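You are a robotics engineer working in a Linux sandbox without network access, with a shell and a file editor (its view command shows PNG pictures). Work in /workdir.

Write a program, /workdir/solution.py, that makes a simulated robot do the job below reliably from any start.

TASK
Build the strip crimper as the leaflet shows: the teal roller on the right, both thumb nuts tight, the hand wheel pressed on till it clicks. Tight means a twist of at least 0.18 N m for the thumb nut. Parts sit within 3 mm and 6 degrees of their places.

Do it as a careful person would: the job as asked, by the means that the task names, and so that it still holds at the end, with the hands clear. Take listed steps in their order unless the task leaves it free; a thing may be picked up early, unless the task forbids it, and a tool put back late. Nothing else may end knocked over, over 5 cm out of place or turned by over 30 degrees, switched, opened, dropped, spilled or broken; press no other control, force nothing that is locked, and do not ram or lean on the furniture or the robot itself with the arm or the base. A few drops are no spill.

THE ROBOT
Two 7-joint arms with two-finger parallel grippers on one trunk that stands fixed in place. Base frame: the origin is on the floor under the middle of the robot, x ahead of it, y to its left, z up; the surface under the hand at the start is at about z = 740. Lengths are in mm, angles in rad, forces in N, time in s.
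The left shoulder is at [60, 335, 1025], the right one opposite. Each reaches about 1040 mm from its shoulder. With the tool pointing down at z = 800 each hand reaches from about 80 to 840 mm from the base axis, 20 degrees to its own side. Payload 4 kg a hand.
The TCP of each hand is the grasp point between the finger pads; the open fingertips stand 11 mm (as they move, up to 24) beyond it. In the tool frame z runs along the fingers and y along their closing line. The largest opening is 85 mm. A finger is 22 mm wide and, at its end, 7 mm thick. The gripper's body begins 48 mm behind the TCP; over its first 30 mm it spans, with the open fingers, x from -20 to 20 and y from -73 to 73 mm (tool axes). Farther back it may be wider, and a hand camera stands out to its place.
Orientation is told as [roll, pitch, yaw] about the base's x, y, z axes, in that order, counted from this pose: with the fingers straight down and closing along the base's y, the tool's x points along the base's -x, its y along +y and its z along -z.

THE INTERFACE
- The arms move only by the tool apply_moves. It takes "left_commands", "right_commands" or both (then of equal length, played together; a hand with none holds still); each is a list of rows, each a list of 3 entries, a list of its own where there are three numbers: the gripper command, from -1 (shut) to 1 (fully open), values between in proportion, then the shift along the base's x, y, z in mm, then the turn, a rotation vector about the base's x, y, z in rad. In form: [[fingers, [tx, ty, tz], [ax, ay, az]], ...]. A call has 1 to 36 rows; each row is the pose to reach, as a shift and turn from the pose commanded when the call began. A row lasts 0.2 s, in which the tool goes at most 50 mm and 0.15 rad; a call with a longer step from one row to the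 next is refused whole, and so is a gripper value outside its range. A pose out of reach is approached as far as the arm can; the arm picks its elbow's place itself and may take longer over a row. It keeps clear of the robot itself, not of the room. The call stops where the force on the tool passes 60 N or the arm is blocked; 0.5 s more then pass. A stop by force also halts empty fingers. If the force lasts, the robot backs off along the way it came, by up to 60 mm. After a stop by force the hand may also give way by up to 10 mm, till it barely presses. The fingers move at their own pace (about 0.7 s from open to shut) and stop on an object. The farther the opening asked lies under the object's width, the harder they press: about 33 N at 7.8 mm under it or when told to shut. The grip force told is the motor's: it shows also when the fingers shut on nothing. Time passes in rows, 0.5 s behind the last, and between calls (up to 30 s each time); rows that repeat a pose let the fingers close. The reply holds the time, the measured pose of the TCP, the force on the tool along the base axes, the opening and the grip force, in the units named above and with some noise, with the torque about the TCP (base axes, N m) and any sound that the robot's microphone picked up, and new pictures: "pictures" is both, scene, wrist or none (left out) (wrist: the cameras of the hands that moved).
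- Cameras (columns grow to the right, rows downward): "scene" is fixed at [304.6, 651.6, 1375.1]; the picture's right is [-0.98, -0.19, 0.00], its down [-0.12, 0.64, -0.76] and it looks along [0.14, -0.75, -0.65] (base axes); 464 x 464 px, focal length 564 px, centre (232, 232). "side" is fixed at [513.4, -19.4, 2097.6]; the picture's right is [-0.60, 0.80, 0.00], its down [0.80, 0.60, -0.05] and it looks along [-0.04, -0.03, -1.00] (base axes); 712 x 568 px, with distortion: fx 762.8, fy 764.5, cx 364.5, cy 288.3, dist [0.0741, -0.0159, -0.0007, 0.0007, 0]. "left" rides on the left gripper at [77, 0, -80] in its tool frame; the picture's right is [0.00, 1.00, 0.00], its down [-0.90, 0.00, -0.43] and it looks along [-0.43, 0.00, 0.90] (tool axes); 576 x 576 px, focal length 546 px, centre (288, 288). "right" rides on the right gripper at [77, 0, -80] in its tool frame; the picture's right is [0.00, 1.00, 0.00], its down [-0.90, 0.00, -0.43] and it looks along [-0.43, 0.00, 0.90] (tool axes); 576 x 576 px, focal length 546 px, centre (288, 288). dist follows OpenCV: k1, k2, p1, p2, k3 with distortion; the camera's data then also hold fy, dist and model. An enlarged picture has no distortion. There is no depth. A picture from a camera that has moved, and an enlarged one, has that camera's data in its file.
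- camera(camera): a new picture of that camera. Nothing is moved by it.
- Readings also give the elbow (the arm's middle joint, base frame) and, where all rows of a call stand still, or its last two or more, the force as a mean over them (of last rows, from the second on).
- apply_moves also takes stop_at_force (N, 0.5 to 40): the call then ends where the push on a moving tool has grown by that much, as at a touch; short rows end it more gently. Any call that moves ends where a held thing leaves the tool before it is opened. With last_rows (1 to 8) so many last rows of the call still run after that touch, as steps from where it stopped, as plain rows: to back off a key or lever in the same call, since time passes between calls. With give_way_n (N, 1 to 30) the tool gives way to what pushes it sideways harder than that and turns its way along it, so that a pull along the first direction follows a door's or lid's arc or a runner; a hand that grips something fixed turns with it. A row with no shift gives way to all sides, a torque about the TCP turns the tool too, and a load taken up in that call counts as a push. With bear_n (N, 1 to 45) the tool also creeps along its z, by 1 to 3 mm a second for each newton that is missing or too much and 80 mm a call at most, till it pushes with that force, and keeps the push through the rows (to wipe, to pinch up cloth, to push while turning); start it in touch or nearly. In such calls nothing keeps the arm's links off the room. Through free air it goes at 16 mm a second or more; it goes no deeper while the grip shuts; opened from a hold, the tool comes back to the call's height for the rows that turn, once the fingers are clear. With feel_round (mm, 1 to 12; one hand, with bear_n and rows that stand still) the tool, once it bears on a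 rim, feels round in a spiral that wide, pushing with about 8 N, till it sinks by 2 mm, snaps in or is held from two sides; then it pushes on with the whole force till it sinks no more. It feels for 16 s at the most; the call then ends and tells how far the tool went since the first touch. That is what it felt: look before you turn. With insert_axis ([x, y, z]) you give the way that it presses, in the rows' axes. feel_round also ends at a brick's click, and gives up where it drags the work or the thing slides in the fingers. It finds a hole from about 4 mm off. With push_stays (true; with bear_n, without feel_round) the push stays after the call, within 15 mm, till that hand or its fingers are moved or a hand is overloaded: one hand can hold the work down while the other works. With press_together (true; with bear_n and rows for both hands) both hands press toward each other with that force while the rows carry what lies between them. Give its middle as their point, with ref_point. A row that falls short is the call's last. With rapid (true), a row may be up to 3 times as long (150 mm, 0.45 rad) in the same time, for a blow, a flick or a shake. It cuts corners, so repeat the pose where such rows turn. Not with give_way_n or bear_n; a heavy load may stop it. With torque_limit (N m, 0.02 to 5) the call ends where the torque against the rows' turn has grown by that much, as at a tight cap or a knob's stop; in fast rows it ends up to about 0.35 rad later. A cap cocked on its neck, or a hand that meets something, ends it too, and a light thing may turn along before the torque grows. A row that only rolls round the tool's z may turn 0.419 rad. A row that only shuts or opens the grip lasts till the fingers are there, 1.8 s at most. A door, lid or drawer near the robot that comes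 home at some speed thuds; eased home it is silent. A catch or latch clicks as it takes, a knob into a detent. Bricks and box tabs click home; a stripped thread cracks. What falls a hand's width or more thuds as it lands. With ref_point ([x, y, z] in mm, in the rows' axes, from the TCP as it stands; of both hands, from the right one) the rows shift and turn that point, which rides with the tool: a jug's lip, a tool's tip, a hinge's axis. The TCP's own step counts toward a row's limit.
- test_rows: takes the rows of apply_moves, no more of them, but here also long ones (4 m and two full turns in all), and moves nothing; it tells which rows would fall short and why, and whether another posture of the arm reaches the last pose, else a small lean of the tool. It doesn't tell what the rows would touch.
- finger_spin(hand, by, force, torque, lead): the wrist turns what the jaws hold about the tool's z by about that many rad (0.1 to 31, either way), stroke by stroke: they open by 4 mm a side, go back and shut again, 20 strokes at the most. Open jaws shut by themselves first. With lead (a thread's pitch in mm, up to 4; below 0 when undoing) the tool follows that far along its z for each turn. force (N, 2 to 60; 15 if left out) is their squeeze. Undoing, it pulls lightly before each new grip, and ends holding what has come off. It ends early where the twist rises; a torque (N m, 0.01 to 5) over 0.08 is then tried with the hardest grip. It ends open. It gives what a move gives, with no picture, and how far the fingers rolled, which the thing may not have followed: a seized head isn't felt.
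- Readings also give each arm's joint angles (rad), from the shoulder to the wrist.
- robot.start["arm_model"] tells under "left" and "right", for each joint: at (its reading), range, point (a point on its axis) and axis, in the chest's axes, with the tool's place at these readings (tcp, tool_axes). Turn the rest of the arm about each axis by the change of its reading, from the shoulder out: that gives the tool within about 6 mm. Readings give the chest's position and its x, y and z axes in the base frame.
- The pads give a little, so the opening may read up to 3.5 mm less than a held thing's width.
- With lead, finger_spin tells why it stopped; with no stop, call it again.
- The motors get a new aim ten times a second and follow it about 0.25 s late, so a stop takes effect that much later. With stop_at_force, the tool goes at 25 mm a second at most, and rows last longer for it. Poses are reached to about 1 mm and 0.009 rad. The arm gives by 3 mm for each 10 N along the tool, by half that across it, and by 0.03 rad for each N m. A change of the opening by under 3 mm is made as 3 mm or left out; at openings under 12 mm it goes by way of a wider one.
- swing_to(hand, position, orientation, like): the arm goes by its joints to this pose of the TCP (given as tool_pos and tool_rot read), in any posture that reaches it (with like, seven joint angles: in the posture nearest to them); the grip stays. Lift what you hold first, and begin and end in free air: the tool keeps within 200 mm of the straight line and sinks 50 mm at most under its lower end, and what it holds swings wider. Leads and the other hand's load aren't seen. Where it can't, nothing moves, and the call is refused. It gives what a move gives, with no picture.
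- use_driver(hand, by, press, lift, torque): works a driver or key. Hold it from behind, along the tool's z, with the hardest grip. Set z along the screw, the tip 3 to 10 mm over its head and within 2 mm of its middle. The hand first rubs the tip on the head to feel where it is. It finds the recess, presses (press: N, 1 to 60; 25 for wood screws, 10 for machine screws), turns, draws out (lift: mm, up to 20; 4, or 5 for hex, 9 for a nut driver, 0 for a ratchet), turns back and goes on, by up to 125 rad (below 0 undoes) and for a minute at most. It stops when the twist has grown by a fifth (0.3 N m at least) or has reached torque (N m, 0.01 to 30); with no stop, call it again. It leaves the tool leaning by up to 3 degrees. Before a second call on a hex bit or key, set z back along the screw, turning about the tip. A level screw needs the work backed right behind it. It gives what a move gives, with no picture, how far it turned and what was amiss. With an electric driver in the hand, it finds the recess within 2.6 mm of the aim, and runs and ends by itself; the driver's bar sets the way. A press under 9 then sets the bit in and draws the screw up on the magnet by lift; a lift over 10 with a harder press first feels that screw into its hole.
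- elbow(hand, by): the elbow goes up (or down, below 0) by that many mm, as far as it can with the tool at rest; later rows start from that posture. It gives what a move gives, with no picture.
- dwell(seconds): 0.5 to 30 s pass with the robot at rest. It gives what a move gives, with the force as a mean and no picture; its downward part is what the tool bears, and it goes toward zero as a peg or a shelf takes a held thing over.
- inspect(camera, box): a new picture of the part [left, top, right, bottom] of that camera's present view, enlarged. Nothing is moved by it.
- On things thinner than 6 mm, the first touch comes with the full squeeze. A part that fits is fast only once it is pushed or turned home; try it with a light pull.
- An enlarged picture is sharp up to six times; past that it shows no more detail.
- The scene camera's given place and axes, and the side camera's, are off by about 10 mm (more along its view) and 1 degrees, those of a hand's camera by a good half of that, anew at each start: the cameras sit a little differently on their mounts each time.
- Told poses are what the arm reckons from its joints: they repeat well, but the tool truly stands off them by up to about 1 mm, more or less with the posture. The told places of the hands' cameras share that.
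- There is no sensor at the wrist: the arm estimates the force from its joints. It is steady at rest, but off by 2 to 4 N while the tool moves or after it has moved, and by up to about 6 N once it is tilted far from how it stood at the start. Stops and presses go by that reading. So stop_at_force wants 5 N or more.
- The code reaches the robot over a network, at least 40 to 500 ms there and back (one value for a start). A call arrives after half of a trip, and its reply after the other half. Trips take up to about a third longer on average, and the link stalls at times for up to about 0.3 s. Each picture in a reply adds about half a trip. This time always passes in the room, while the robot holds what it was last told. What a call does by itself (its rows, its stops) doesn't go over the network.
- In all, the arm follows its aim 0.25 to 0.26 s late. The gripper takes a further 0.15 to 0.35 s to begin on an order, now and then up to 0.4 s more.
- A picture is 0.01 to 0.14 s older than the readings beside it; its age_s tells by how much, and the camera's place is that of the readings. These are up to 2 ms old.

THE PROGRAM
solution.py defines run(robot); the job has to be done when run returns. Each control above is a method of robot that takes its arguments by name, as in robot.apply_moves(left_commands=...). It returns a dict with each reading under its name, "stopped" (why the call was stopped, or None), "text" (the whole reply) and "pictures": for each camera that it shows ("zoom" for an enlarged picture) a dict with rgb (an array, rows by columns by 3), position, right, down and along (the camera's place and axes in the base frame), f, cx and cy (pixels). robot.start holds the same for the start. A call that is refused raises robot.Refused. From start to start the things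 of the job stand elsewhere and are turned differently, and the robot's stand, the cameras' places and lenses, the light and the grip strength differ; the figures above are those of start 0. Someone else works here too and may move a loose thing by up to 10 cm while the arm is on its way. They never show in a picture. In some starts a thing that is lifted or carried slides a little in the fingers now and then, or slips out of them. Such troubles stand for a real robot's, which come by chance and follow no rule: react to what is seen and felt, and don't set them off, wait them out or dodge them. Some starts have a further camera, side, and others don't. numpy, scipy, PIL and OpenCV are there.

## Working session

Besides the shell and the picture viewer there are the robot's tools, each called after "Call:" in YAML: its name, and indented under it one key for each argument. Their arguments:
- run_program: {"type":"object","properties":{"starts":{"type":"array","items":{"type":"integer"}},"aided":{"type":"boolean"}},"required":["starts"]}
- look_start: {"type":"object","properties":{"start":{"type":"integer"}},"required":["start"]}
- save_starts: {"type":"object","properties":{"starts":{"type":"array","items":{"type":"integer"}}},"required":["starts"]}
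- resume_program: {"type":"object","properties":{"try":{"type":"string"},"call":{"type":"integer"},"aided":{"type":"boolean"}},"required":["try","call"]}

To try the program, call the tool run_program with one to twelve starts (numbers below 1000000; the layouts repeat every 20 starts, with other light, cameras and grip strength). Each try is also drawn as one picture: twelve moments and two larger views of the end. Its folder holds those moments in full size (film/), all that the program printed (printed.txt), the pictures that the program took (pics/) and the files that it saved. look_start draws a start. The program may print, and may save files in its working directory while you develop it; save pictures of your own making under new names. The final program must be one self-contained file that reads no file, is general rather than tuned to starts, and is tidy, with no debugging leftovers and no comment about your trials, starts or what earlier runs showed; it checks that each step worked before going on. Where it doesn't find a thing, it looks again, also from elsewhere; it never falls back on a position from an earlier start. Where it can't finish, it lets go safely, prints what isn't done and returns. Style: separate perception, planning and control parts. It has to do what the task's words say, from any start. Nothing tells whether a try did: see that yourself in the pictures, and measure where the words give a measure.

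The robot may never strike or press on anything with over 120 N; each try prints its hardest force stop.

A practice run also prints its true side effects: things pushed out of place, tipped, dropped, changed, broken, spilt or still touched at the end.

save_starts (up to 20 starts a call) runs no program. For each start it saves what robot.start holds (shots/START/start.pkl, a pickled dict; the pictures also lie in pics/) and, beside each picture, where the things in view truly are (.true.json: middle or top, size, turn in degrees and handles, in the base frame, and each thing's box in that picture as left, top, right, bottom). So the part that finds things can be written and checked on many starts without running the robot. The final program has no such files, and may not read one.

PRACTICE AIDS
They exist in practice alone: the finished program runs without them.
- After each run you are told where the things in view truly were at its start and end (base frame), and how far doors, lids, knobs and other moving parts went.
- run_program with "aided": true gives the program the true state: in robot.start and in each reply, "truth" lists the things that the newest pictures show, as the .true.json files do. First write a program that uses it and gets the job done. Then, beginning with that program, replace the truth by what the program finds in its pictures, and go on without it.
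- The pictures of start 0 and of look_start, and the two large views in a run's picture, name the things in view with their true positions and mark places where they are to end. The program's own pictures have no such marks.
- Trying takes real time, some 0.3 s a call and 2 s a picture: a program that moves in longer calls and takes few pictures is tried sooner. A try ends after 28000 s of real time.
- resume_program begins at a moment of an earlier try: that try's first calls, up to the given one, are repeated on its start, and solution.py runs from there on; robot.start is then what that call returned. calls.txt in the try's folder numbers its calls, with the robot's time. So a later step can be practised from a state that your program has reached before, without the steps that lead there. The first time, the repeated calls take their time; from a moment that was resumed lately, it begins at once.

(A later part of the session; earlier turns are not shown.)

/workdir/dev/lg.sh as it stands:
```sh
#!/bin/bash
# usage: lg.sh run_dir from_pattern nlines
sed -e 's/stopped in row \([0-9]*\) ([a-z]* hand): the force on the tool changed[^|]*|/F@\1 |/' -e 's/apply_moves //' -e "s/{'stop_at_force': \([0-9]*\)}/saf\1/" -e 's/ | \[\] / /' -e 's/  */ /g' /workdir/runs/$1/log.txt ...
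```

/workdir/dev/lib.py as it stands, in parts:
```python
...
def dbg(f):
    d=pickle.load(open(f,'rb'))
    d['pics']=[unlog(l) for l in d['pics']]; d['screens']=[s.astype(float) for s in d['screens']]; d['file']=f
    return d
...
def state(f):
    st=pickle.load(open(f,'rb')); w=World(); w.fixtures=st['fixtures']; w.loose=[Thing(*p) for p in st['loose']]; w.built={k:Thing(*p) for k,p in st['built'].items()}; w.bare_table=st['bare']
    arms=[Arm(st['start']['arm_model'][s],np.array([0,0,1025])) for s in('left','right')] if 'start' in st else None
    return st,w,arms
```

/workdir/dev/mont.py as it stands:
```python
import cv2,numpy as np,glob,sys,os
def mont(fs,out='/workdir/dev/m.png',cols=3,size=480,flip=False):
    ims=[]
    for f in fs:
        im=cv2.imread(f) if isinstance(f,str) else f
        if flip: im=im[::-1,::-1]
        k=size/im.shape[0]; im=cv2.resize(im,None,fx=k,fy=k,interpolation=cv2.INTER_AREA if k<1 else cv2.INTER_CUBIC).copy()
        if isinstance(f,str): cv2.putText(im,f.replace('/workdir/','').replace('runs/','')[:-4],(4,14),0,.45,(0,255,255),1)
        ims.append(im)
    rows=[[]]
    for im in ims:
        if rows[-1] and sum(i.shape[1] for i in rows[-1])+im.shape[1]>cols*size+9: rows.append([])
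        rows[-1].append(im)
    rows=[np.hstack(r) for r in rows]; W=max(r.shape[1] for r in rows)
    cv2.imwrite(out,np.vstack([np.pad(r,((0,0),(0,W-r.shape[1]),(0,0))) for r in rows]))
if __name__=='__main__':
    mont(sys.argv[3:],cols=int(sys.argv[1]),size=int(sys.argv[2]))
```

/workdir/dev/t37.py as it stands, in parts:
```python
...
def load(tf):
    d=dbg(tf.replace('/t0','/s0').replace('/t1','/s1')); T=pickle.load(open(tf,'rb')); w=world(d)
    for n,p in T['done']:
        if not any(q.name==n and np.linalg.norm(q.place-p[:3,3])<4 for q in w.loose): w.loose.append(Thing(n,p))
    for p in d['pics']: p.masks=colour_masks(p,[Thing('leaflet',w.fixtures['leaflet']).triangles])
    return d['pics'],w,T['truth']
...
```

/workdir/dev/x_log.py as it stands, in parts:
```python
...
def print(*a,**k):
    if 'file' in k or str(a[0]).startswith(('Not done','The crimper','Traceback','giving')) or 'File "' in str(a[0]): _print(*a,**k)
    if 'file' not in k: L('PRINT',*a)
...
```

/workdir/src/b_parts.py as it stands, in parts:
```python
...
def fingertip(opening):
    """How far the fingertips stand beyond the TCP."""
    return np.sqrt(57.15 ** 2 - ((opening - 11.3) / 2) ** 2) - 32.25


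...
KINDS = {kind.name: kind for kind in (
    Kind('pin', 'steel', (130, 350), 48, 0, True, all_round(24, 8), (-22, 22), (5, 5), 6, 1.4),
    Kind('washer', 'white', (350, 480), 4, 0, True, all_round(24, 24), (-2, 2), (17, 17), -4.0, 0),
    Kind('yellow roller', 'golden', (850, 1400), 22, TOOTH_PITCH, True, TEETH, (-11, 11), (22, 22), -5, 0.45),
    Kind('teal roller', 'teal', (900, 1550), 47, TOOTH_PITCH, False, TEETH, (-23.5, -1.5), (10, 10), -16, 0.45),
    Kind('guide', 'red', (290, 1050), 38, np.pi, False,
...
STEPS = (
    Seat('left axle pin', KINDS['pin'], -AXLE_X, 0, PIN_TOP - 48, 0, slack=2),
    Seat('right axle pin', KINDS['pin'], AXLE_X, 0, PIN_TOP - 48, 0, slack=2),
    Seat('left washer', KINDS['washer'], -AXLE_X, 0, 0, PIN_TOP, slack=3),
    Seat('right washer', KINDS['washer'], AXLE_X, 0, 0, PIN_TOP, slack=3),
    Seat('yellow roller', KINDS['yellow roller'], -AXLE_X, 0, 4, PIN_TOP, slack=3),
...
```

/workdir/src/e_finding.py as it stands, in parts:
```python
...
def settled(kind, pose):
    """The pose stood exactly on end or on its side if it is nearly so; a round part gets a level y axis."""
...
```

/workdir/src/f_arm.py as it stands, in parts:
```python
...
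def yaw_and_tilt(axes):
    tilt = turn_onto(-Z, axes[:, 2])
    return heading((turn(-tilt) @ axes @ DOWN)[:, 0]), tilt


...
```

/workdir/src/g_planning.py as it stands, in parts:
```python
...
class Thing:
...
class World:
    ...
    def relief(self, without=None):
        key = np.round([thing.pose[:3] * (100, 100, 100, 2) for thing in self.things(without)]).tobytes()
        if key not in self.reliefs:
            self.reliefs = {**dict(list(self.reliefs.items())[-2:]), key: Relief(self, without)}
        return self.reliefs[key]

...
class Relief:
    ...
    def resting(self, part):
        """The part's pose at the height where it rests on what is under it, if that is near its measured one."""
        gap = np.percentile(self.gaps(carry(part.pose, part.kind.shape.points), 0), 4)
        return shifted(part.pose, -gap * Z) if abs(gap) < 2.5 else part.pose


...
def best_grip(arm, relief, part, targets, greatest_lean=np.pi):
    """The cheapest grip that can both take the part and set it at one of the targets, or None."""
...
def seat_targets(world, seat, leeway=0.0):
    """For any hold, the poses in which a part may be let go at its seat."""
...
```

Call:
run_program:
  starts: [34,37,38,39,40,42,45,47]
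  aided: true

```text
start 34: the program ran to its end; ended at 2238 s after 1083 calls; force stops 0; side effects: none; picture: runs/024_start34/film.png
truly, at the start (base frame, mm): crimper base middle [570.0, -23.0, 775.0], turned -80.0 degrees; axle pin middle [624.0, 270.0, 772.0], turned -91.0 degrees; thick washer middle [622.0, 176.0, 758.0], turned -91.0 degrees; spacer middle [505.0, -413.0, 753.0], turned 79.0 degrees; slotted strip guide middle [484.0, 263.0, 767.0], turned -91.0 degrees; axle pin middle [623.0, 225.0, 772.0], turned -91.0 degrees; thick washer middle [622.0, 138.0, 758.0], turned -91.0 degrees; spacer middle [545.0, -265.0, 761.0], turned -90.0 degrees; slotted strip guide middle [409.0, 244.0, 759.0], turned -97.0 degrees; short fluted roller middle [558.0, 379.0, 751.0], turned -110.0 degrees; necked fluted roller middle [558.0, 145.0, 771.0], turned 30.0 degrees; top plate middle [615.0, -280.0, 762.0], turned -90.0 degrees; thumb nut middle [390.0, -213.0, 746.0], turned 102.0 degrees; thumb nut middle [480.0, -274.0, 754.0], turned -90.0 degrees; hand wheel middle [505.0, -338.0, 759.0], turned -90.0 degrees; board of frame parts middle [550.0, -280.0, 750.0], turned -90.0 degrees
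truly, at the end (base frame, mm): crimper base middle [570.0, -23.0, 775.0], turned -80.0 degrees; axle pin middle [573.0, -40.0, 773.0], turned 117.0 degrees; thick washer middle [574.0, -39.0, 766.0], turned -67.0 degrees; spacer middle [560.0, 35.0, 777.0], turned -163.0 degrees; slotted strip guide middle [605.0, -16.0, 768.0], turned -80.0 degrees; axle pin middle [567.0, -6.0, 773.0], turned -111.0 degrees; thick washer middle [567.0, -5.0, 766.0], turned -36.0 degrees; spacer middle [580.0, -80.0, 777.0], turned -87.0 degrees; slotted strip guide middle [534.0, -29.0, 768.0], turned -80.0 degrees; short fluted roller middle [567.0, -6.0, 779.0], turned 177.0 degrees; necked fluted roller middle [574.0, -39.0, 791.0], turned -67.0 degrees; top plate middle [570.0, -23.0, 793.0], turned -80.0 degrees; thumb nut middle [580.0, -80.0, 802.0], turned 70.0 degrees; thumb nut middle [560.0, 34.0, 802.0], turned -58.0 degrees; hand wheel middle [574.0, -39.0, 816.0], turned -70.0 degrees; board of frame parts middle [550.0, -280.0, 750.0], turned -90.0 degrees
The crimper is built.

start 37: the program ran to its end; ended at 1956 s after 857 calls; force stops 0; side effects: none; picture: runs/024_start37/film.png
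truly, at the start (base frame, mm): crimper base middle [409.0, -70.0, 775.0], turned -97.0 degrees; axle pin middle [470.0, 226.0, 772.0], turned -94.0 degrees; thick washer middle [463.0, 133.0, 758.0], turned -94.0 degrees; spacer middle [567.0, -319.0, 753.0], turned 159.0 degrees; slotted strip guide middle [330.0, 227.0, 767.0], turned -94.0 degrees; axle pin middle [467.0, 182.0, 772.0], turned -94.0 degrees; thick washer middle [460.0, 95.0, 758.0], turned -94.0 degrees; spacer middle [395.0, -315.0, 761.0], turned -90.0 degrees; slotted strip guide middle [246.0, 160.0, 759.0], turned 146.0 degrees; short fluted roller middle [495.0, 272.0, 757.0], turned 77.0 degrees; necked fluted roller middle [381.0, 216.0, 771.0], turned 102.0 degrees; top plate middle [465.0, -330.0, 762.0], turned -90.0 degrees; thumb nut middle [330.0, -268.0, 754.0], turned -90.0 degrees; thumb nut middle [248.0, -287.0, 746.0], turned -51.0 degrees; hand wheel middle [355.0, -388.0, 759.0], turned -90.0 degrees; crimper leaflet middle [656.0, -44.0, 873.0], turned -81.0 degrees
truly, at the end (base frame, mm): crimper base middle [409.0, -70.0, 775.0], turned -97.0 degrees; axle pin middle [407.0, -87.0, 773.0], turned -145.0 degrees; thick washer middle [412.0, -53.0, 766.0], turned -58.0 degrees; spacer middle [417.0, -13.0, 777.0], turned -149.0 degrees; slotted strip guide middle [374.0, -65.0, 768.0], turned -97.0 degrees; axle pin middle [411.0, -53.0, 773.0], turned -147.0 degrees; thick washer middle [407.0, -87.0, 766.0], turned 102.0 degrees; spacer middle [402.0, -128.0, 777.0], turned -78.0 degrees; slotted strip guide middle [445.0, -74.0, 768.0], turned 83.0 degrees; short fluted roller middle [412.0, -53.0, 779.0], turned -71.0 degrees; necked fluted roller middle [407.0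, -87.0, 791.0], turned 173.0 degrees; top plate middle [409.0, -70.0, 793.0], turned -97.0 degrees; thumb nut middle [416.0, -13.0, 802.0], turned -103.0 degrees; thumb nut middle [402.0, -128.0, 802.0], turned -44.0 degrees; hand wheel middle [407.0, -87.0, 816.0], turned -47.0 degrees; board of frame parts middle [400.0, -330.0, 750.0], turned -90.0 degrees
The crimper is built.

start 38: the program ran to its end; ended at 2064 s after 1181 calls; force stops 0; side effects: none; picture: runs/024_start38/film.png
truly, at the start (base frame, mm): crimper base middle [455.0, -14.0, 775.0], turned -73.0 degrees; axle pin middle [520.0, 279.0, 772.0], turned -97.0 degrees; thick washer middle [509.0, 186.0, 758.0], turned -97.0 degrees; spacer middle [295.0, -3.0, 753.0], turned -29.0 degrees; slotted strip guide middle [380.0, 286.0, 767.0], turned -97.0 degrees; axle pin middle [515.0, 235.0, 772.0], turned -97.0 degrees; thick washer middle [505.0, 148.0, 758.0], turned -97.0 degrees; spacer middle [445.0, -258.0, 761.0], turned -90.0 degrees; slotted strip guide middle [293.0, 291.0, 759.0], turned 46.0 degrees; short fluted roller middle [662.0, 248.0, 751.0], turned 65.0 degrees; necked fluted roller middle [431.0, 195.0, 771.0], turned -154.0 degrees; top plate middle [515.0, -272.0, 762.0], turned -90.0 degrees; thumb nut middle [295.0, -168.0, 746.0], turned -141.0 degrees; thumb nut middle [333.0, -253.0, 751.0], turned -135.0 degrees; hand wheel middle [406.0, -331.0, 759.0], turned -90.0 degrees; crimper leaflet middle [711.0, -44.0, 873.0], turned -92.0 degrees
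truly, at the end (base frame, mm): crimper base middle [455.0, -14.0, 775.0], turned -73.0 degrees; axle pin middle [460.0, -30.0, 773.0], turned -139.0 degrees; thick washer middle [460.0, -31.0, 766.0], turned -50.0 degrees; spacer middle [439.0, 41.0, 777.0], turned -12.0 degrees; slotted strip guide middle [490.0, -4.0, 768.0], turned -73.0 degrees; axle pin middle [450.0, 3.0, 773.0], turned -125.0 degrees; thick washer middle [450.0, 2.0, 766.0], turned -51.0 degrees; spacer middle [472.0, -69.0, 777.0], turned 5.0 degrees; slotted strip guide middle [421.0, -24.0, 768.0], turned -73.0 degrees; short fluted roller middle [451.0, 2.0, 779.0], turned -73.0 degrees; necked fluted roller middle [460.0, -30.0, 791.0], turned 171.0 degrees; top plate middle [456.0, -14.0, 793.0], turned -73.0 degrees; thumb nut middle [439.0, 42.0, 802.0], turned -153.0 degrees; thumb nut middle [333.0, -253.0, 750.0], turned -135.0 degrees; hand wheel middle [406.0, -331.0, 759.0], turned -90.0 degrees; board of frame parts middle [450.0, -273.0, 750.0], turned -90.0 degrees
Not done: right thumb nut, hand wheel

start 39: the program ran to its end; ended at 1138 s after 727 calls; force stops 0; side effects: none; picture: runs/024_start39/film.png
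truly, at the start (base frame, mm): crimper base middle [387.0, 5.0, 775.0], turned -98.0 degrees; axle pin middle [476.0, 354.0, 772.0], turned -89.0 degrees; thick washer middle [478.0, 260.0, 758.0], turned -89.0 degrees; spacer middle [236.0, -122.0, 753.0], turned 86.0 degrees; slotted strip guide middle [336.0, 341.0, 767.0], turned -89.0 degrees; axle pin middle [477.0, 309.0, 772.0], turned -89.0 degrees; thick washer middle [479.0, 222.0, 758.0], turned -89.0 degrees; spacer middle [395.0, -215.0, 761.0], turned -90.0 degrees; slotted strip guide middle [248.0, 420.0, 759.0], turned -39.0 degrees; short fluted roller middle [336.0, 279.0, 759.0], turned 124.0 degrees; necked fluted roller middle [414.0, 215.0, 771.0], turned 23.0 degrees; top plate middle [465.0, -230.0, 762.0], turned -90.0 degrees; thumb nut middle [258.0, -171.0, 746.0], turned 3.0 degrees; thumb nut middle [257.0, -292.0, 746.0], turned -135.0 degrees; hand wheel middle [355.0, -288.0, 759.0], turned -90.0 degrees; board of rollers middle [407.0, 292.0, 751.0], turned -89.0 degrees
truly, at the end (base frame, mm): crimper base middle [387.0, 5.0, 775.0], turned -98.0 degrees; axle pin middle [389.0, 22.0, 773.0], turned -118.0 degrees; thick washer middle [389.0, 22.0, 766.0], turned -52.0 degrees; spacer middle [236.0, -122.0, 753.0], turned 86.0 degrees; slotted strip guide middle [336.0, 339.0, 767.0], turned -89.0 degrees; axle pin middle [385.0, -12.0, 773.0], turned -96.0 degrees; thick washer middle [493.0, 223.0, 760.0], turned -14.0 degrees; spacer middle [395.0, -215.0, 761.0], turned -90.0 degrees; slotted strip guide middle [248.0, 420.0, 759.0], turned -39.0 degrees; short fluted roller middle [335.0, 278.0, 759.0], turned 124.0 degrees; necked fluted roller middle [413.0,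 214.0, 771.0], turned 22.0 degrees; top plate middle [465.0, -230.0, 762.0], turned -90.0 degrees; thumb nut middle [258.0, -171.0, 746.0], turned 3.0 degrees; thumb nut middle [257.0, -292.0, 746.0], turned -135.0 degrees; hand wheel middle [355.0, -288.0, 759.0], turned -90.0 degrees; board of rollers middle [406.0, 291.0, 751.0], turned -89.0 degrees
Not done: right washer, yellow roller, teal roller, far strip guide, near strip guide, left spacer, right spacer, top plate, left thumb nut, right thumb nut, hand wheel

start 40: the program ran to its end; ended at 2214 s after 997 calls; force stops 0; side effects: none; picture: runs/024_start40/film.png
truly, at the start (base frame, mm): crimper base middle [446.0, 4.0, 775.0], turned -102.0 degrees; axle pin middle [515.0, 289.0, 772.0], turned -94.0 degrees; thick washer middle [508.0, 196.0, 758.0], turned -94.0 degrees; spacer middle [599.0, -300.0, 753.0], turned 151.0 degrees; slotted strip guide middle [375.0, 289.0, 767.0], turned -94.0 degrees; axle pin middle [512.0, 244.0, 772.0], turned -94.0 degrees; thick washer middle [506.0, 158.0, 758.0], turned -94.0 degrees; spacer middle [445.0, -265.0, 761.0], turned -90.0 degrees; slotted strip guide middle [580.0, 161.0, 746.0], turned -69.0 degrees; short fluted roller middle [565.0, 265.0, 756.0], turned -71.0 degrees; necked fluted roller middle [414.0, 154.0, 771.0], turned -12.0 degrees; top plate middle [515.0, -280.0, 762.0], turned -90.0 degrees; thumb nut middle [303.0, -181.0, 746.0], turned -80.0 degrees; thumb nut middle [297.0, -350.0, 746.0], turned 167.0 degrees; hand wheel middle [405.0, -338.0, 759.0], turned -90.0 degrees; board of frame parts middle [450.0, -280.0, 750.0], turned -90.0 degrees
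truly, at the end (base frame, mm): crimper base middle [446.0, 4.0, 775.0], turned -102.0 degrees; axle pin middle [450.0, 21.0, 773.0], turned -137.0 degrees; thick washer middle [443.0, -13.0, 766.0], turned -156.0 degrees; spacer middle [434.0, -53.0, 777.0], turned -130.0 degrees; slotted strip guide middle [481.0, -3.0, 768.0], turned -102.0 degrees; axle pin middle [443.0, -12.0, 773.0], turned 134.0 degrees; thick washer middle [450.0, 21.0, 766.0], turned -124.0 degrees; spacer middle [458.0, 61.0, 777.0], turned -27.0 degrees; slotted strip guide middle [411.0, 11.0, 768.0], turned 78.0 degrees; short fluted roller middle [449.0, 22.0, 779.0], turned -153.0 degrees; necked fluted roller middle [443.0, -12.0, 791.0], turned -12.0 degrees; top plate middle [446.0, 4.0, 793.0], turned -102.0 degrees; thumb nut middle [458.0, 61.0, 802.0], turned -98.0 degrees; thumb nut middle [435.0, -53.0, 802.0], turned -174.0 degrees; hand wheel middle [443.0, -12.0, 816.0], turned -52.0 degrees; board of frame parts middle [450.0, -280.0, 750.0], turned -90.0 degrees
The crimper is built.

start 42: the program ran to its end; ended at 2007 s after 962 calls; force stops 0; side effects: none; picture: runs/024_start42/film.png
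truly, at the start (base frame, mm): crimper base middle [435.0, -127.0, 775.0], turned -69.0 degrees; axle pin middle [508.0, 184.0, 772.0], turned -96.0 degrees; thick washer middle [498.0, 90.0, 758.0], turned -96.0 degrees; spacer middle [378.0, -508.0, 753.0], turned -100.0 degrees; slotted strip guide middle [368.0, 189.0, 767.0], turned -96.0 degrees; axle pin middle [504.0, 139.0, 772.0], turned -96.0 degrees; thick washer middle [494.0, 53.0, 758.0], turned -96.0 degrees; spacer middle [445.0, -365.0, 761.0], turned -90.0 degrees; slotted strip guide middle [601.0, 89.0, 759.0], turned -84.0 degrees; short fluted roller middle [454.0, 210.0, 759.0], turned -157.0 degrees; necked fluted roller middle [385.0, 58.0, 771.0], turned 177.0 degrees; top plate middle [515.0, -380.0, 762.0], turned -90.0 degrees; thumb nut middle [273.0, -220.0, 746.0], turned 144.0 degrees; thumb nut middle [380.0, -374.0, 754.0], turned -90.0 degrees; hand wheel middle [308.0, -376.0, 751.0], turned -179.0 degrees; board of frame parts middle [450.0, -380.0, 750.0], turned -90.0 degrees
truly, at the end (base frame, mm): crimper base middle [435.0, -126.0, 775.0], turned -69.0 degrees; axle pin middle [441.0, -142.0, 773.0], turned -118.0 degrees; thick washer middle [441.0, -142.0, 766.0], turned -66.0 degrees; spacer middle [456.0, -180.0, 777.0], turned 6.0 degrees; slotted strip guide middle [469.0, -114.0, 768.0], turned -69.0 degrees; axle pin middle [428.0, -110.0, 773.0], turned -118.0 degrees; thick washer middle [429.0, -110.0, 766.0], turned -62.0 degrees; spacer middle [414.0, -72.0, 777.0], turned -10.0 degrees; slotted strip guide middle [401.0, -140.0, 768.0], turned -69.0 degrees; short fluted roller middle [428.0, -111.0, 779.0], turned 162.0 degrees; necked fluted roller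 middle [441.0, -143.0, 791.0], turned 77.0 degrees; top plate middle [434.0, -126.0, 793.0], turned -69.0 degrees; thumb nut middle [414.0, -72.0, 802.0], turned 137.0 degrees; thumb nut middle [456.0, -180.0, 802.0], turned -66.0 degrees; hand wheel middle [441.0, -143.0, 816.0], turned -138.0 degrees; board of frame parts middle [450.0, -380.0, 750.0], turned -90.0 degrees
The crimper is built.

start 45: the program ran to its end; ended at 1930 s after 888 calls; force stops 0; side effects: none; picture: runs/024_start45/film.png
truly, at the start (base frame, mm): crimper base middle [390.0, -125.0, 775.0], turned -64.0 degrees; axle pin middle [450.0, 205.0, 772.0], turned -86.0 degrees; thick washer middle [456.0, 111.0, 758.0], turned -86.0 degrees; spacer middle [294.0, -383.0, 761.0], turned 121.0 degrees; slotted strip guide middle [311.0, 185.0, 767.0], turned -86.0 degrees; axle pin middle [453.0, 160.0, 772.0], turned -86.0 degrees; thick washer middle [459.0, 73.0, 758.0], turned -86.0 degrees; spacer middle [393.0, -364.0, 761.0], turned -90.0 degrees; slotted strip guide middle [538.0, 97.0, 759.0], turned -83.0 degrees; short fluted roller middle [270.0, 246.0, 755.0], turned 9.0 degrees; necked fluted roller middle [370.0, 57.0, 771.0], turned 102.0 degrees; top plate middle [463.0, -379.0, 762.0], turned -90.0 degrees; thumb nut middle [254.0, -246.0, 746.0], turned -68.0 degrees; thumb nut middle [236.0, -296.0, 746.0], turned 106.0 degrees; hand wheel middle [354.0, -437.0, 759.0], turned -90.0 degrees; board of rollers middle [384.0, 140.0, 751.0], turned -86.0 degrees
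truly, at the end (base frame, mm): crimper base middle [391.0, -125.0, 775.0], turned -64.0 degrees; axle pin middle [398.0, -140.0, 773.0], turned -121.0 degrees; thick washer middle [399.0, -140.0, 766.0], turned 140.0 degrees; spacer middle [416.0, -177.0, 777.0], turned 68.0 degrees; slotted strip guide middle [359.0, -140.0, 768.0], turned -64.0 degrees; axle pin middle [383.0, -109.0, 773.0], turned -141.0 degrees; thick washer middle [384.0, -109.0, 766.0], turned -59.0 degrees; spacer middle [366.0, -72.0, 777.0], turned -4.0 degrees; slotted strip guide middle [423.0, -109.0, 768.0], turned -64.0 degrees; short fluted roller middle [384.0, -109.0, 779.0], turned -142.0 degrees; necked fluted roller middle [399.0, -140.0, 791.0], turned 152.0 degrees; top plate middle [391.0, -124.0, 793.0], turned -64.0 degrees; thumb nut middle [366.0, -72.0, 802.0], turned -71.0 degrees; thumb nut middle [416.0, -177.0, 802.0], turned -35.0 degrees; hand wheel middle [399.0, -140.0, 816.0], turned -54.0 degrees; board of frame parts middle [398.0, -379.0, 750.0], turned -90.0 degrees
The crimper is built.

start 47: the program ran to its end; ended at 1924 s after 837 calls; force stops 0; side effects: none; picture: runs/024_start47/film.png
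truly, at the start (base frame, mm): crimper base middle [568.0, -18.0, 775.0], turned -65.0 degrees; axle pin middle [620.0, 290.0, 772.0], turned -90.0 degrees; thick washer middle [620.0, 196.0, 758.0], turned -90.0 degrees; spacer middle [398.0, 99.0, 753.0], turned 34.0 degrees; slotted strip guide middle [480.0, 280.0, 767.0], turned -90.0 degrees; axle pin middle [620.0, 245.0, 772.0], turned -90.0 degrees; thick washer middle [620.0, 158.0, 758.0], turned -90.0 degrees; spacer middle [545.0, -265.0, 761.0], turned -90.0 degrees; slotted strip guide middle [406.0, 147.0, 759.0], turned -168.0 degrees; short fluted roller middle [673.0, 221.0, 756.0], turned -51.0 degrees; necked fluted roller middle [559.0, 193.0, 771.0], turned -143.0 degrees; top plate middle [615.0, -280.0, 762.0], turned -90.0 degrees; thumb nut middle [392.0, -239.0, 746.0], turned -159.0 degrees; thumb nut middle [432.0, -321.0, 750.0], turned 0.0 degrees; hand wheel middle [505.0, -338.0, 759.0], turned -90.0 degrees; board of rollers middle [550.0, 230.0, 751.0], turned -90.0 degrees
truly, at the end (base frame, mm): crimper base middle [564.0, -17.0, 775.0], turned -65.0 degrees; axle pin middle [557.0, -2.0, 773.0], turned -124.0 degrees; thick washer middle [572.0, -33.0, 766.0], turned 42.0 degrees; spacer middle [589.0, -69.0, 777.0], turned -58.0 degrees; slotted strip guide middle [597.0, -2.0, 768.0], turned 115.0 degrees; axle pin middle [572.0, -33.0, 773.0], turned -125.0 degrees; thick washer middle [557.0, -2.0, 766.0], turned -47.0 degrees; spacer middle [540.0, 35.0, 777.0], turned -22.0 degrees; slotted strip guide middle [532.0, -32.0, 768.0], turned 116.0 degrees; short fluted roller middle [558.0, -2.0, 779.0], turned -115.0 degrees; necked fluted roller middle [572.0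, -33.0, 791.0], turned 148.0 degrees; top plate middle [564.0, -17.0, 793.0], turned -65.0 degrees; thumb nut middle [539.0, 35.0, 802.0], turned -165.0 degrees; thumb nut middle [589.0, -70.0, 802.0], turned 107.0 degrees; hand wheel middle [572.0, -33.0, 816.0], turned -54.0 degrees; board of frame parts middle [550.0, -280.0, 750.0], turned -90.0 degrees
The crimper is built.
```

```bash
cd /workdir; for s in 34 37 38 39 40 42 45 47; do echo == $s; grep -E "PRINT|DROPPED" runs/024_start$s/log.txt | cut -c1-110 | grep -v "test drop" | sed -e 's/the [a-z]* arm was stopped: stopped in row//'; done
```

```text
== 34
[209 370s] DROPPED pin at [618.  95. 853.]
[345 608s] PRINT yellow roller: the yellow roller is no longer where it was
[422 744s] DROPPED teal roller at [558. 146. 853.]
[521 930s] DROPPED guide at [522.  41. 847.]
[604 1075s] DROPPED spacer at [576. -79. 843.]
[702 1258s] PRINT top plate:  9 (right hand): the held thing left the
[753 1337s] PRINT top plate:  10 (right hand): the held thing left th
[833 1454s] PRINT top plate: the top plate is not on its seat
[934 1604s] DROPPED nut at [ 482. -273.  821.]
[1083 2238s] PRINT The crimper is built.
== 37
[245 455s] DROPPED washer at [461.  94. 833.]
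[375 697s] DROPPED teal roller at [384. 216. 809.]
[520 988s] PRINT right spacer: the spacer is no longer where it was
[569 1072s] DROPPED spacer at [ 431. -407.  821.]
[714 1526s] DROPPED nut at [ 250. -287.  813.]
[857 1956s] PRINT The crimper is built.
== 38
[216 355s] DROPPED pin at [521. 281. 824.]
[420 708s] DROPPED guide at [293. 292. 796.]
[528 892s] DROPPED spacer at [ 445. -256.  842.]
[610 1028s] PRINT top plate:  10 (right hand): the held thing left th
[662 1106s] DROPPED plate at [ 516. -271.  818.]
[740 1212s] PRINT top plate: the top plate is not on its seat
[841 1552s] PRINT right thumb nut: the fingers met something beside the nut
[844 1558s] PRINT right thumb nut: the left arm fell short
[904 1647s] PRINT right thumb nut: the fingers met something beside the nut
[907 1653s] PRINT right thumb nut: the left arm fell short
[970 1741s] PRINT right thumb nut: the fingers met something beside the nut
[973 1747s] PRINT right thumb nut: the left arm fell short
[1034 1838s] PRINT right thumb nut: the fingers met something beside the nut
[1037 1843s] PRINT right thumb nut: the left arm fell short
[1099 1935s] PRINT right thumb nut: the fingers met something beside the nut
[1102 1941s] PRINT right thumb nut: the left arm fell short
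[1166 2033s] PRINT right thumb nut: the fingers met something beside the nut
[1169 2038s] PRINT right thumb nut: the left arm fell short
[1181 2064s] PRINT Not done: right thumb nut, hand wheel
== 39
[200 344s] PRINT left axle pin:  12 (left hand): the held thing left t
[322 569s] DROPPED washer at [480. 221. 834.]
[372 644s] PRINT right washer: the fingers missed the washer
[421 714s] PRINT right washer: no washer was found
[464 775s] PRINT right washer: no washer was found
[497 817s] PRINT right washer: no washer was found
[527 858s] PRINT right washer: no washer was found
[556 896s] PRINT right washer: no washer was found
[600 963s] PRINT right washer: no washer was found
[637 1012s] PRINT right washer: no washer was found
[667 1052s] PRINT right washer: no washer was found
[697 1093s] PRINT right washer: no washer was found
[726 1132s] PRINT right washer: no washer was found
[727 1138s] PRINT Not done: right washer, yellow roller, teal roller, far strip guide, near strip guide, left 
== 40
[192 346s] DROPPED pin at [511. 245. 846.]
[294 535s] PRINT right axle pin: the right axle pin is not on its seat
[396 714s] DROPPED washer at [508. 197. 811.]
[504 917s] DROPPED teal roller at [442. -13. 852.]
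[602 1106s] DROPPED guide at [579. 162. 828.]
[748 1382s] DROPPED spacer at [537. -55. 842.]
[997 2214s] PRINT The crimper is built.
== 42
[198 327s] DROPPED pin at [509. 184. 853.]
[276 466s] PRINT right axle pin: the pin is no longer where it was
[427 724s] DROPPED teal roller at [ 440. -118.  852.]
[551 954s] DROPPED guide at [368. 189. 811.]
[785 1547s] PRINT right thumb nut: the nut is no longer where it was
[875 1735s] PRINT right thumb nut: the right thumb nut is not screwed tight
[962 2007s] PRINT The crimper is built.
== 45
[202 344s] DROPPED pin at [455. 160. 854.]
[324 570s] DROPPED washer at [458. 112. 804.]
[489 873s] DROPPED guide at [371.  -5. 848.]
[596 1068s] DROPPED spacer at [ 296. -383.  813.]
[775 1561s] DROPPED nut at [ 418. -200.  836.]
[888 1930s] PRINT The crimper is built.
== 47
[258 478s] DROPPED washer at [577. -33. 833.]
[308 555s] PRINT right washer: the fingers missed the washer
[357 633s] PRINT right washer: the fingers missed the washer
[570 1053s] DROPPED spacer at [399.  99. 843.]
[837 1924s] PRINT The crimper is built.
```

```bash
cd /workdir; dev/lg.sh 024_start38 "===== right thumb nut" 34 330 | grep -v "flat\|fixtures\|SURVEY"; grep -m3 "part nut" runs/024_start38/log.txt; echo; dev/lg.sh 024_start39 "DROPPED washer" 36 200 | grep -v "flat\|fixtures\|SURVEY\|elbow"
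```

```text
[831 1536s] ===== right thumb nut rss 368
[831 1536s] pick left nut [ 333. -252. 750.] cost 6.0 open 39 yaw,tilt (-3.14, array([ 0. , -0.73, 0. ]))
[838 1546s] d150 confirm nut 0.73 [ 0.3 -0.6 0. -0. -0. -0.2] ERR [ 0.3 0.5 -0.3] truetilt 42
[839 1549s] saf10 | | ['left hand out of reach, approached as far as the arm can: row 3 (row 3: the arm would meet the other arm; short by 5.0 mm and 0.0 rad)'] F [2.2, 0.8, 2.3] T [-0.05, 0.29, -0.42] P [308.0, -253.2, 861.1] w 38.7
[840 1549s] d151 confirm nut 0.72 [ 0. 0.1 0. -0. 0. -0.1] ERR [ 0.3 0.5 -0.3] truetilt 42
[841 1552s] saf6 | | ['left hand out of reach, approached as far as the arm can: row 9 (row 9: the arm would meet the other arm; short by 4.0 mm and 0.0 rad)'] F [0.7, 2.6, 2.3] T [-0.21, 0.25, -0.61] P [315.9, -253.7, 850.4] w 38.7
[841 1552s] PRINT right thumb nut: the fingers met something beside the nut
[844 1558s] PRINT right thumb nut: the left arm fell short
[846 1560s] ===== right thumb nut rss 368
[862 1591s] elbow {'hand': 'left', 'by': 200} | | ['left hand out of reach, approached as far as the arm can: row 1'] F [-0.2, -0.8, 1.1] T [0.1, -0.14, -0.17] P [362.8, 99.4, 1049.6] w 84.8
[888 1617s] sightings nut [(0.8, 330, -252)]
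[893 1626s] d153 part nut 0.77 [ 332.9 -251.7 750.9] tilt 41.7 ERR [-0.1 1.3 0.9] truetilt 42
[893 1626s] pick left nut [ 333. -252. 751.] cost 7.3 open 39 yaw,tilt (0.01, array([ 0.01, -0.73, 0. ]))
[901 1642s] d154 confirm nut 0.74 [ 0.7 -0.6 -0. -0. -0. -0.2] ERR [ 0.6 0.6 -0.1] truetilt 42
[902 1645s] saf10 | | ['left hand out of reach, approached as far as the arm can: row 3 (row 3: the arm would meet the other arm; short by 4.0 mm and 0.0 rad)'] F [1.5, 0.0, 2.4] T [0.01, 0.29, -0.39] P [308.2, -253.1, 861.9] w 39.3
[903 1645s] d155 confirm nut 0.74 [ 0. 0. -0. -0. -0. 0.] ERR [ 0.6 0.7 -0.1] truetilt 42
[904 1647s] saf6 | | ['left hand out of reach, approached as far as the arm can: row 6 (row 6: the arm would meet the other arm; short by 4.0 mm and 0.0 rad)'] F [0.7, 1.4, 1.6] T [-0.17, 0.13, -0.49] P [313.0, -252.8, 855.5] w 39.3
[904 1647s] PRINT right thumb nut: the fingers met something beside the nut
[907 1653s] PRINT right thumb nut: the left arm fell short
[909 1656s] ===== right thumb nut rss 374
[927 1686s] elbow {'hand': 'left', 'by': 200} | | ['left hand out of reach, approached as far as the arm can: row 1'] F [-0.5, 0.6, 0.2] T [-0.18, -0.11, -0.24] P [519.5, 179.6, 1089.8] w 85.3
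[950 1709s] sightings nut [(0.78, 330, -252)]
[955 1718s] d157 part nut 0.74 [ 332.9 -251.8 750.6] tilt 41.7 ERR [-0.1 1.2 0.6] truetilt 42
[955 1718s] pick left nut [ 333. -252. 751.] cost 11.6 open 39 yaw,tilt (-3.14, array([ 0. , -0.73, 0. ]))
[967 1737s] d158 confirm nut 0.70 [ 0.3 -0.3 0. 0. 0. -0.4] ERR [ 0.2 0.8 -0.2] truetilt 42
[968 1740s] saf10 | | ['left hand out of reach, approached as far as the arm can: row 3 (row 3: the arm would meet the other arm; short by 5.0 mm and 0.0 rad)'] F [1.7, 1.8, 1.9] T [-0.18, 0.26, -0.53] P [306.7, -252.1, 854.7] w 38.7
[969 1740s] d159 confirm nut 0.69 [ 0. -0.1 0. -0. -0. 0.6] ERR [ 0.3 0.7 -0.2] truetilt 42
[970 1741s] saf6 | | ['left hand out of reach, approached as far as the arm can: row 2 (row 2: the arm would meet the other arm; short by 3.0 mm and 0.0 rad)'] F [1.6, 1.7, 2.0] T [-0.16, 0.23, -0.54] P [306.8, -252.2, 855.1] w 38.7
[970 1741s] PRINT right thumb nut: the fingers met something beside the nut
[973 1747s] PRINT right thumb nut: the left arm fell short
[975 1750s] ===== right thumb nut rss 374
[147 232s] d010 part nut 0.74 [ 333.  -252.   750.3] tilt 41.8 ERR [-0.   1.  -0.7] truetilt 42
[151 237s] d011 part nut 0.77 [ 294.4 -166.1  746.6] tilt 0.1 ERR [-0.6  1.9  0.6] truetilt 0
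[893 1626s] d153 part nut 0.77 [ 332.9 -251.7  750.9] tilt 41.7 ERR [-0.1  1.3  0.9] truetilt 42

[322 569s] DROPPED washer at [480. 221. 834.]
[322 569s] PRINT right washer: test drop
[325 573s] ===== right washer rss 356
[354 609s] sightings washer [(0.81, 495, 223)]
[359 618s] d049 part washer 0.81 [493.8 222.5 753.8] tilt 21.2 ERR [ 0.8 -0.5 -0.2] truetilt 21
[359 618s] pick left washer [494. 222. 754.] cost 12.1 open 37 yaw,tilt (2.9, array([-0.01, 0.37, 0. ]))
[366 632s] d050 confirm washer 0.78 [-0.4 -0.2 0. 0. 0. -0.2] ERR [ 0.4 -0.7 -0.4] truetilt 21
[368 637s] d051 confirm washer 0.84 [ 0.1 0. 0.2 -0. 0. -0.1] ERR [ 0.5 -0.7 -0.2] truetilt 21
[372 644s] take False 4.0 24
[372 644s] PRINT right washer: the fingers missed the washer
[375 650s] ===== right washer rss 356
[407 689s] sightings washer [(0.05, 582, -591)]
[421 714s] d053 part washer 0.08 [ 595.6 -584.6 778.8] tilt 93.1 ERR [ 206.6 -606.6 12.8] truetilt 0
[421 714s] PRINT right washer: no washer was found
[423 719s] ===== right washer rss 356
[458 763s] sightings washer [(0.04, 268, -175)]
[464 775s] d055 part washer 0.00 [ 267.7 -175.1 755. ] tilt 0.0 ERR [-121.3 -197.1 -11. ] truetilt 0
[464 775s] PRINT right washer: no washer was found
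[466 780s] ===== right washer rss 356
[497 817s] sightings washer []
[497 817s] PRINT right washer: no washer was found
[499 824s] ===== right washer rss 356
[527 858s] sightings washer []
[527 858s] PRINT right washer: no washer was found
```

```bash
cd /workdir; dev/lg.sh 024_start47 "DROPPED washer" 44 200 | grep -v "flat\|fixtures\|SURVEY\|elbow"; python dev/mont.py 2 330 runs/024_start39/d051*.jpg $(ls runs/024_start47/d*confirm_washer.jpg | sed -n '6p;8p')
```

```text
[258 478s] DROPPED washer at [577. -33. 833.]
[258 478s] PRINT right washer: test drop
[261 483s] ===== right washer rss 319
[294 526s] sightings washer [(0.82, 591, 2), (0.12, 396, -238), (0.07, 564, 1)]
[298 536s] d046 part washer 0.80 [591.3 1.5 766.2] tilt 1.3 ERR [1.3 0.5 0.2] truetilt 0
[298 536s] pick right washer [591. 1. 766.] cost 9.1 open 37 yaw,tilt (-2.88, array([ 0., -0., 0.]))
[302 544s] d047 confirm washer 0.66 [ 0.4 0.1 0. -0. 0. 0.1] ERR [1.7 0.5 0.7] truetilt 0
[304 548s] d048 confirm washer 0.74 [-0. 0.1 0. -0. 0. 0. ] ERR [1.7 0.6 0.7] truetilt 0
[308 555s] take False 0.0 24
[308 555s] PRINT right washer: the fingers missed the washer
[311 561s] ===== right washer rss 330
[342 602s] sightings washer [(0.7, 588, 15), (0.15, 397, -239)]
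[346 612s] d050 part washer 0.78 [589.5 14.7 766.2] tilt 1.1 ERR [ 1.5 -0.3 0.2] truetilt 0
[346 612s] pick left washer [590. 15. 766.] cost 8.5 open 37 yaw,tilt (-2.62, array([ 0., -0., 0.]))
[351 622s] d051 confirm washer 0.73 [ 0.2 0.2 0. -0. -0. -0.1] ERR [ 1.7 -0.1 0.9] truetilt 0
[353 626s] d052 confirm washer 0.73 [-0.2 -0. 0.1 0. -0. -0.1] ERR [ 1.6 -0.1 1. ] truetilt 0
[357 633s] {} | stopped in row 1 (left hand): the held thing left the tool; the commanded pose is now the measured one F [-0.7, 0.9, 0.5] T [-0.22, -0.15, 0.0] P [588.6, 14.2, 792.6] w 0.0
[357 633s] take False 0.0 24
[357 633s] PRINT right washer: the fingers missed the washer
[360 639s] ===== right washer rss 336
[392 682s] sightings washer [(0.7, 585, 23), (0.13, 395, -237)]
[397 693s] d054 part washer 0.81 [585.3 23.6 766.2] tilt 1.2 ERR [1.3 0.6 0.2] truetilt 0
[397 693s] pick left washer [585. 24. 766.] cost 8.8 open 37 yaw,tilt (0.52, array([ 0., -0., 0.]))
[402 706s] d055 confirm washer 0.73 [-0.4 -0.4 0. 0. -0. -0. ] ERR [0.9 0.2 0.7] truetilt 0
[404 710s] d056 confirm washer 0.65 [-0. -0. -0. 0. -0. 0.1] ERR [0.8 0.2 0.7] truetilt 0
[408 718s] take True 24.0 24
[410 720s] d057 held washer 0.66 [-0.1 -0. 23.2] d [ 0. -0. 0.1 0. 0. -0. ] ERR [ 0.9 -0.1 0.4] truetilt 0 
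[410 720s] target (array([577., -34., 770.]), np.float64(0.2))
[413 725s] d058 held washer 0.72 [-0.1 -0. 23.2] d [ 0. -0. -0.1 0. -0.1 0. ] ERR [ 1.6 -0.5 0.3] truetilt 0 
[414 725s] d059 base 0.82 [568.8 -17.8 764. ] d [-0.6 0.1 -0.8 0. 0.1 -0.3]
[415 729s] feel True off home [ 0.1 -0.7 39.5 0. 0. -0.1]
[417 730s] d060 held washer 0.77 [-0.1 -0. 23.1] d [ 0. -0. -0. 0. -0.1 -0. ] ERR [1.2 0.1 0.8] truetilt 0 
[418 730s] d061 base 0.81 [568.9 -17.7 764.1] d [ 0.1 0.1 0. -0. -0. 0. ]
[421 743s] saf6 | F@20 F [0.3, 1.4, 1.5] T [-0.28, -0.17, 0.06] P [575.8, -34.0, 789.8] w 24.0
[421 743s] feel False off home [ 0.3 -0.5 0.5 0.1 0. 0.4]
[425 749s] d062 built washer 0.75 d [ 0.1 -0.2 -0.6 0.5 0.2 -0. ] ERR [ 1.2 -0.5 -0.5] truetilt 0
[425 749s] ===== yellow roller rss 336
[425 749s] pick left yellow roller [675. 221. 756.] cost 3.8 open 49 yaw,tilt (-3.12, array([ 0. , 0.13, -0. ]))
[429 757s] d063 confirm yellow roller 0.90 [-0.3 0.1 0.1 0. -0.1 -0.1] ERR [1.6 0.1 0.3] truetilt 16
```

View /workdir/dev/m.png

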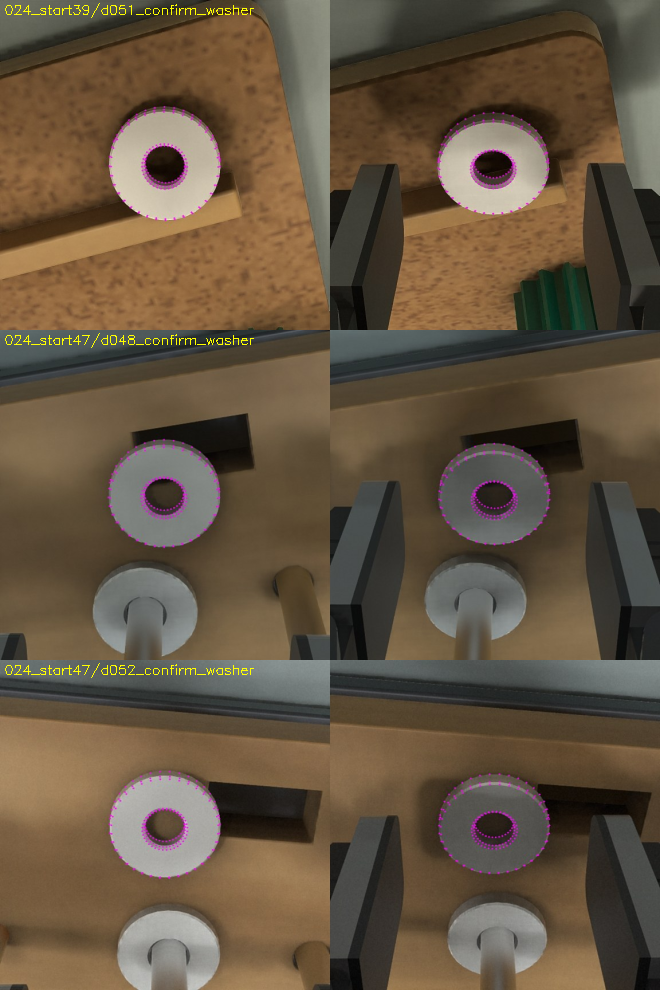

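```bash
cd /workdir; grep -E "^ *(30[3-9]|35[2-8]|40[4-9])\b" runs/024_start47/calls.txt | cut -c1-250; cat > dev/t45.py <<'E'
from lib import *
for s,dn,a in (('261',46,1),('311',50,0),('360',54,0)):
    st,w,arms=state('/workdir/runs/024_start47/state_%s.pkl'%s)
    sv=pickle.load(open(glob.glob('/workdir/runs/024_start47/s0%d.pkl'%(dn-1))[0],'rb'))
    d=dbg(glob.glob('/workdir/runs/024_start47/d0%s*.pkl'%dn)[0])
    part=Thing('washer',settled(KINDS['washer'],d['pose'])); w.loose.append(part)
    rel=w.relief(part)
    g=best_grip(arms[a],rel,part,seat_targets(w,STEPS[3]),0)
    pose=rel.resting(part); tool=pose@g.pose
    print(part.place,pose[:3,3],g.cost,g.opening,tool[:3,3],'tip z',tool[2,3]-fingertip(24),yaw_and_tilt(tool[:3,:3]), w.fixtures['base'][:3,3],arms[0].hand)
E
cd dev; python t45.py
```

```text
303 547.9 s apply_moves
304 548.1 s inspect
305 550.2 s apply_moves
306 552.5 s apply_moves
307 553.7 s apply_moves
308 555.4 s apply_moves
309 556.9 s apply_moves
352 625.6 s apply_moves
353 625.9 s inspect
354 628.0 s apply_moves
355 630.3 s apply_moves
356 631.5 s apply_moves
357 633.2 s apply_moves
358 634.7 s apply_moves
404 710.1 s inspect
405 712.3 s apply_moves
406 714.6 s apply_moves
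407 715.8 s apply_moves
408 717.7 s apply_moves
409 720.2 s apply_moves
[591.326   1.489 766.155] [591.326   1.489 767.019] 9.146950068111988 37 [591.326   1.489 790.065] tip z 765.5189819353069 (-2.8797948256337222, array([ 0., -0.,  0.])) [568.949 -17.746 764.433] 309.5006462028795
[589.54   14.736 766.207] [589.54   14.736 767.18 ] 8.420585340537114 37 [589.54   14.736 790.226] tip z 765.6800537122359 (-2.6179937140980964, array([ 0., -0.,  0.])) [569.293 -17.806 764.672] 309.5006462028795
[585.304  23.627 766.204] [585.304  23.627 767.544] 8.41832626727441 37 [585.304  23.627 790.591] tip z 766.0444335962013 (-2.617983056369, array([ 0., -0.,  0.])) [568.961 -18.053 765.119] 309.5006462028795
```

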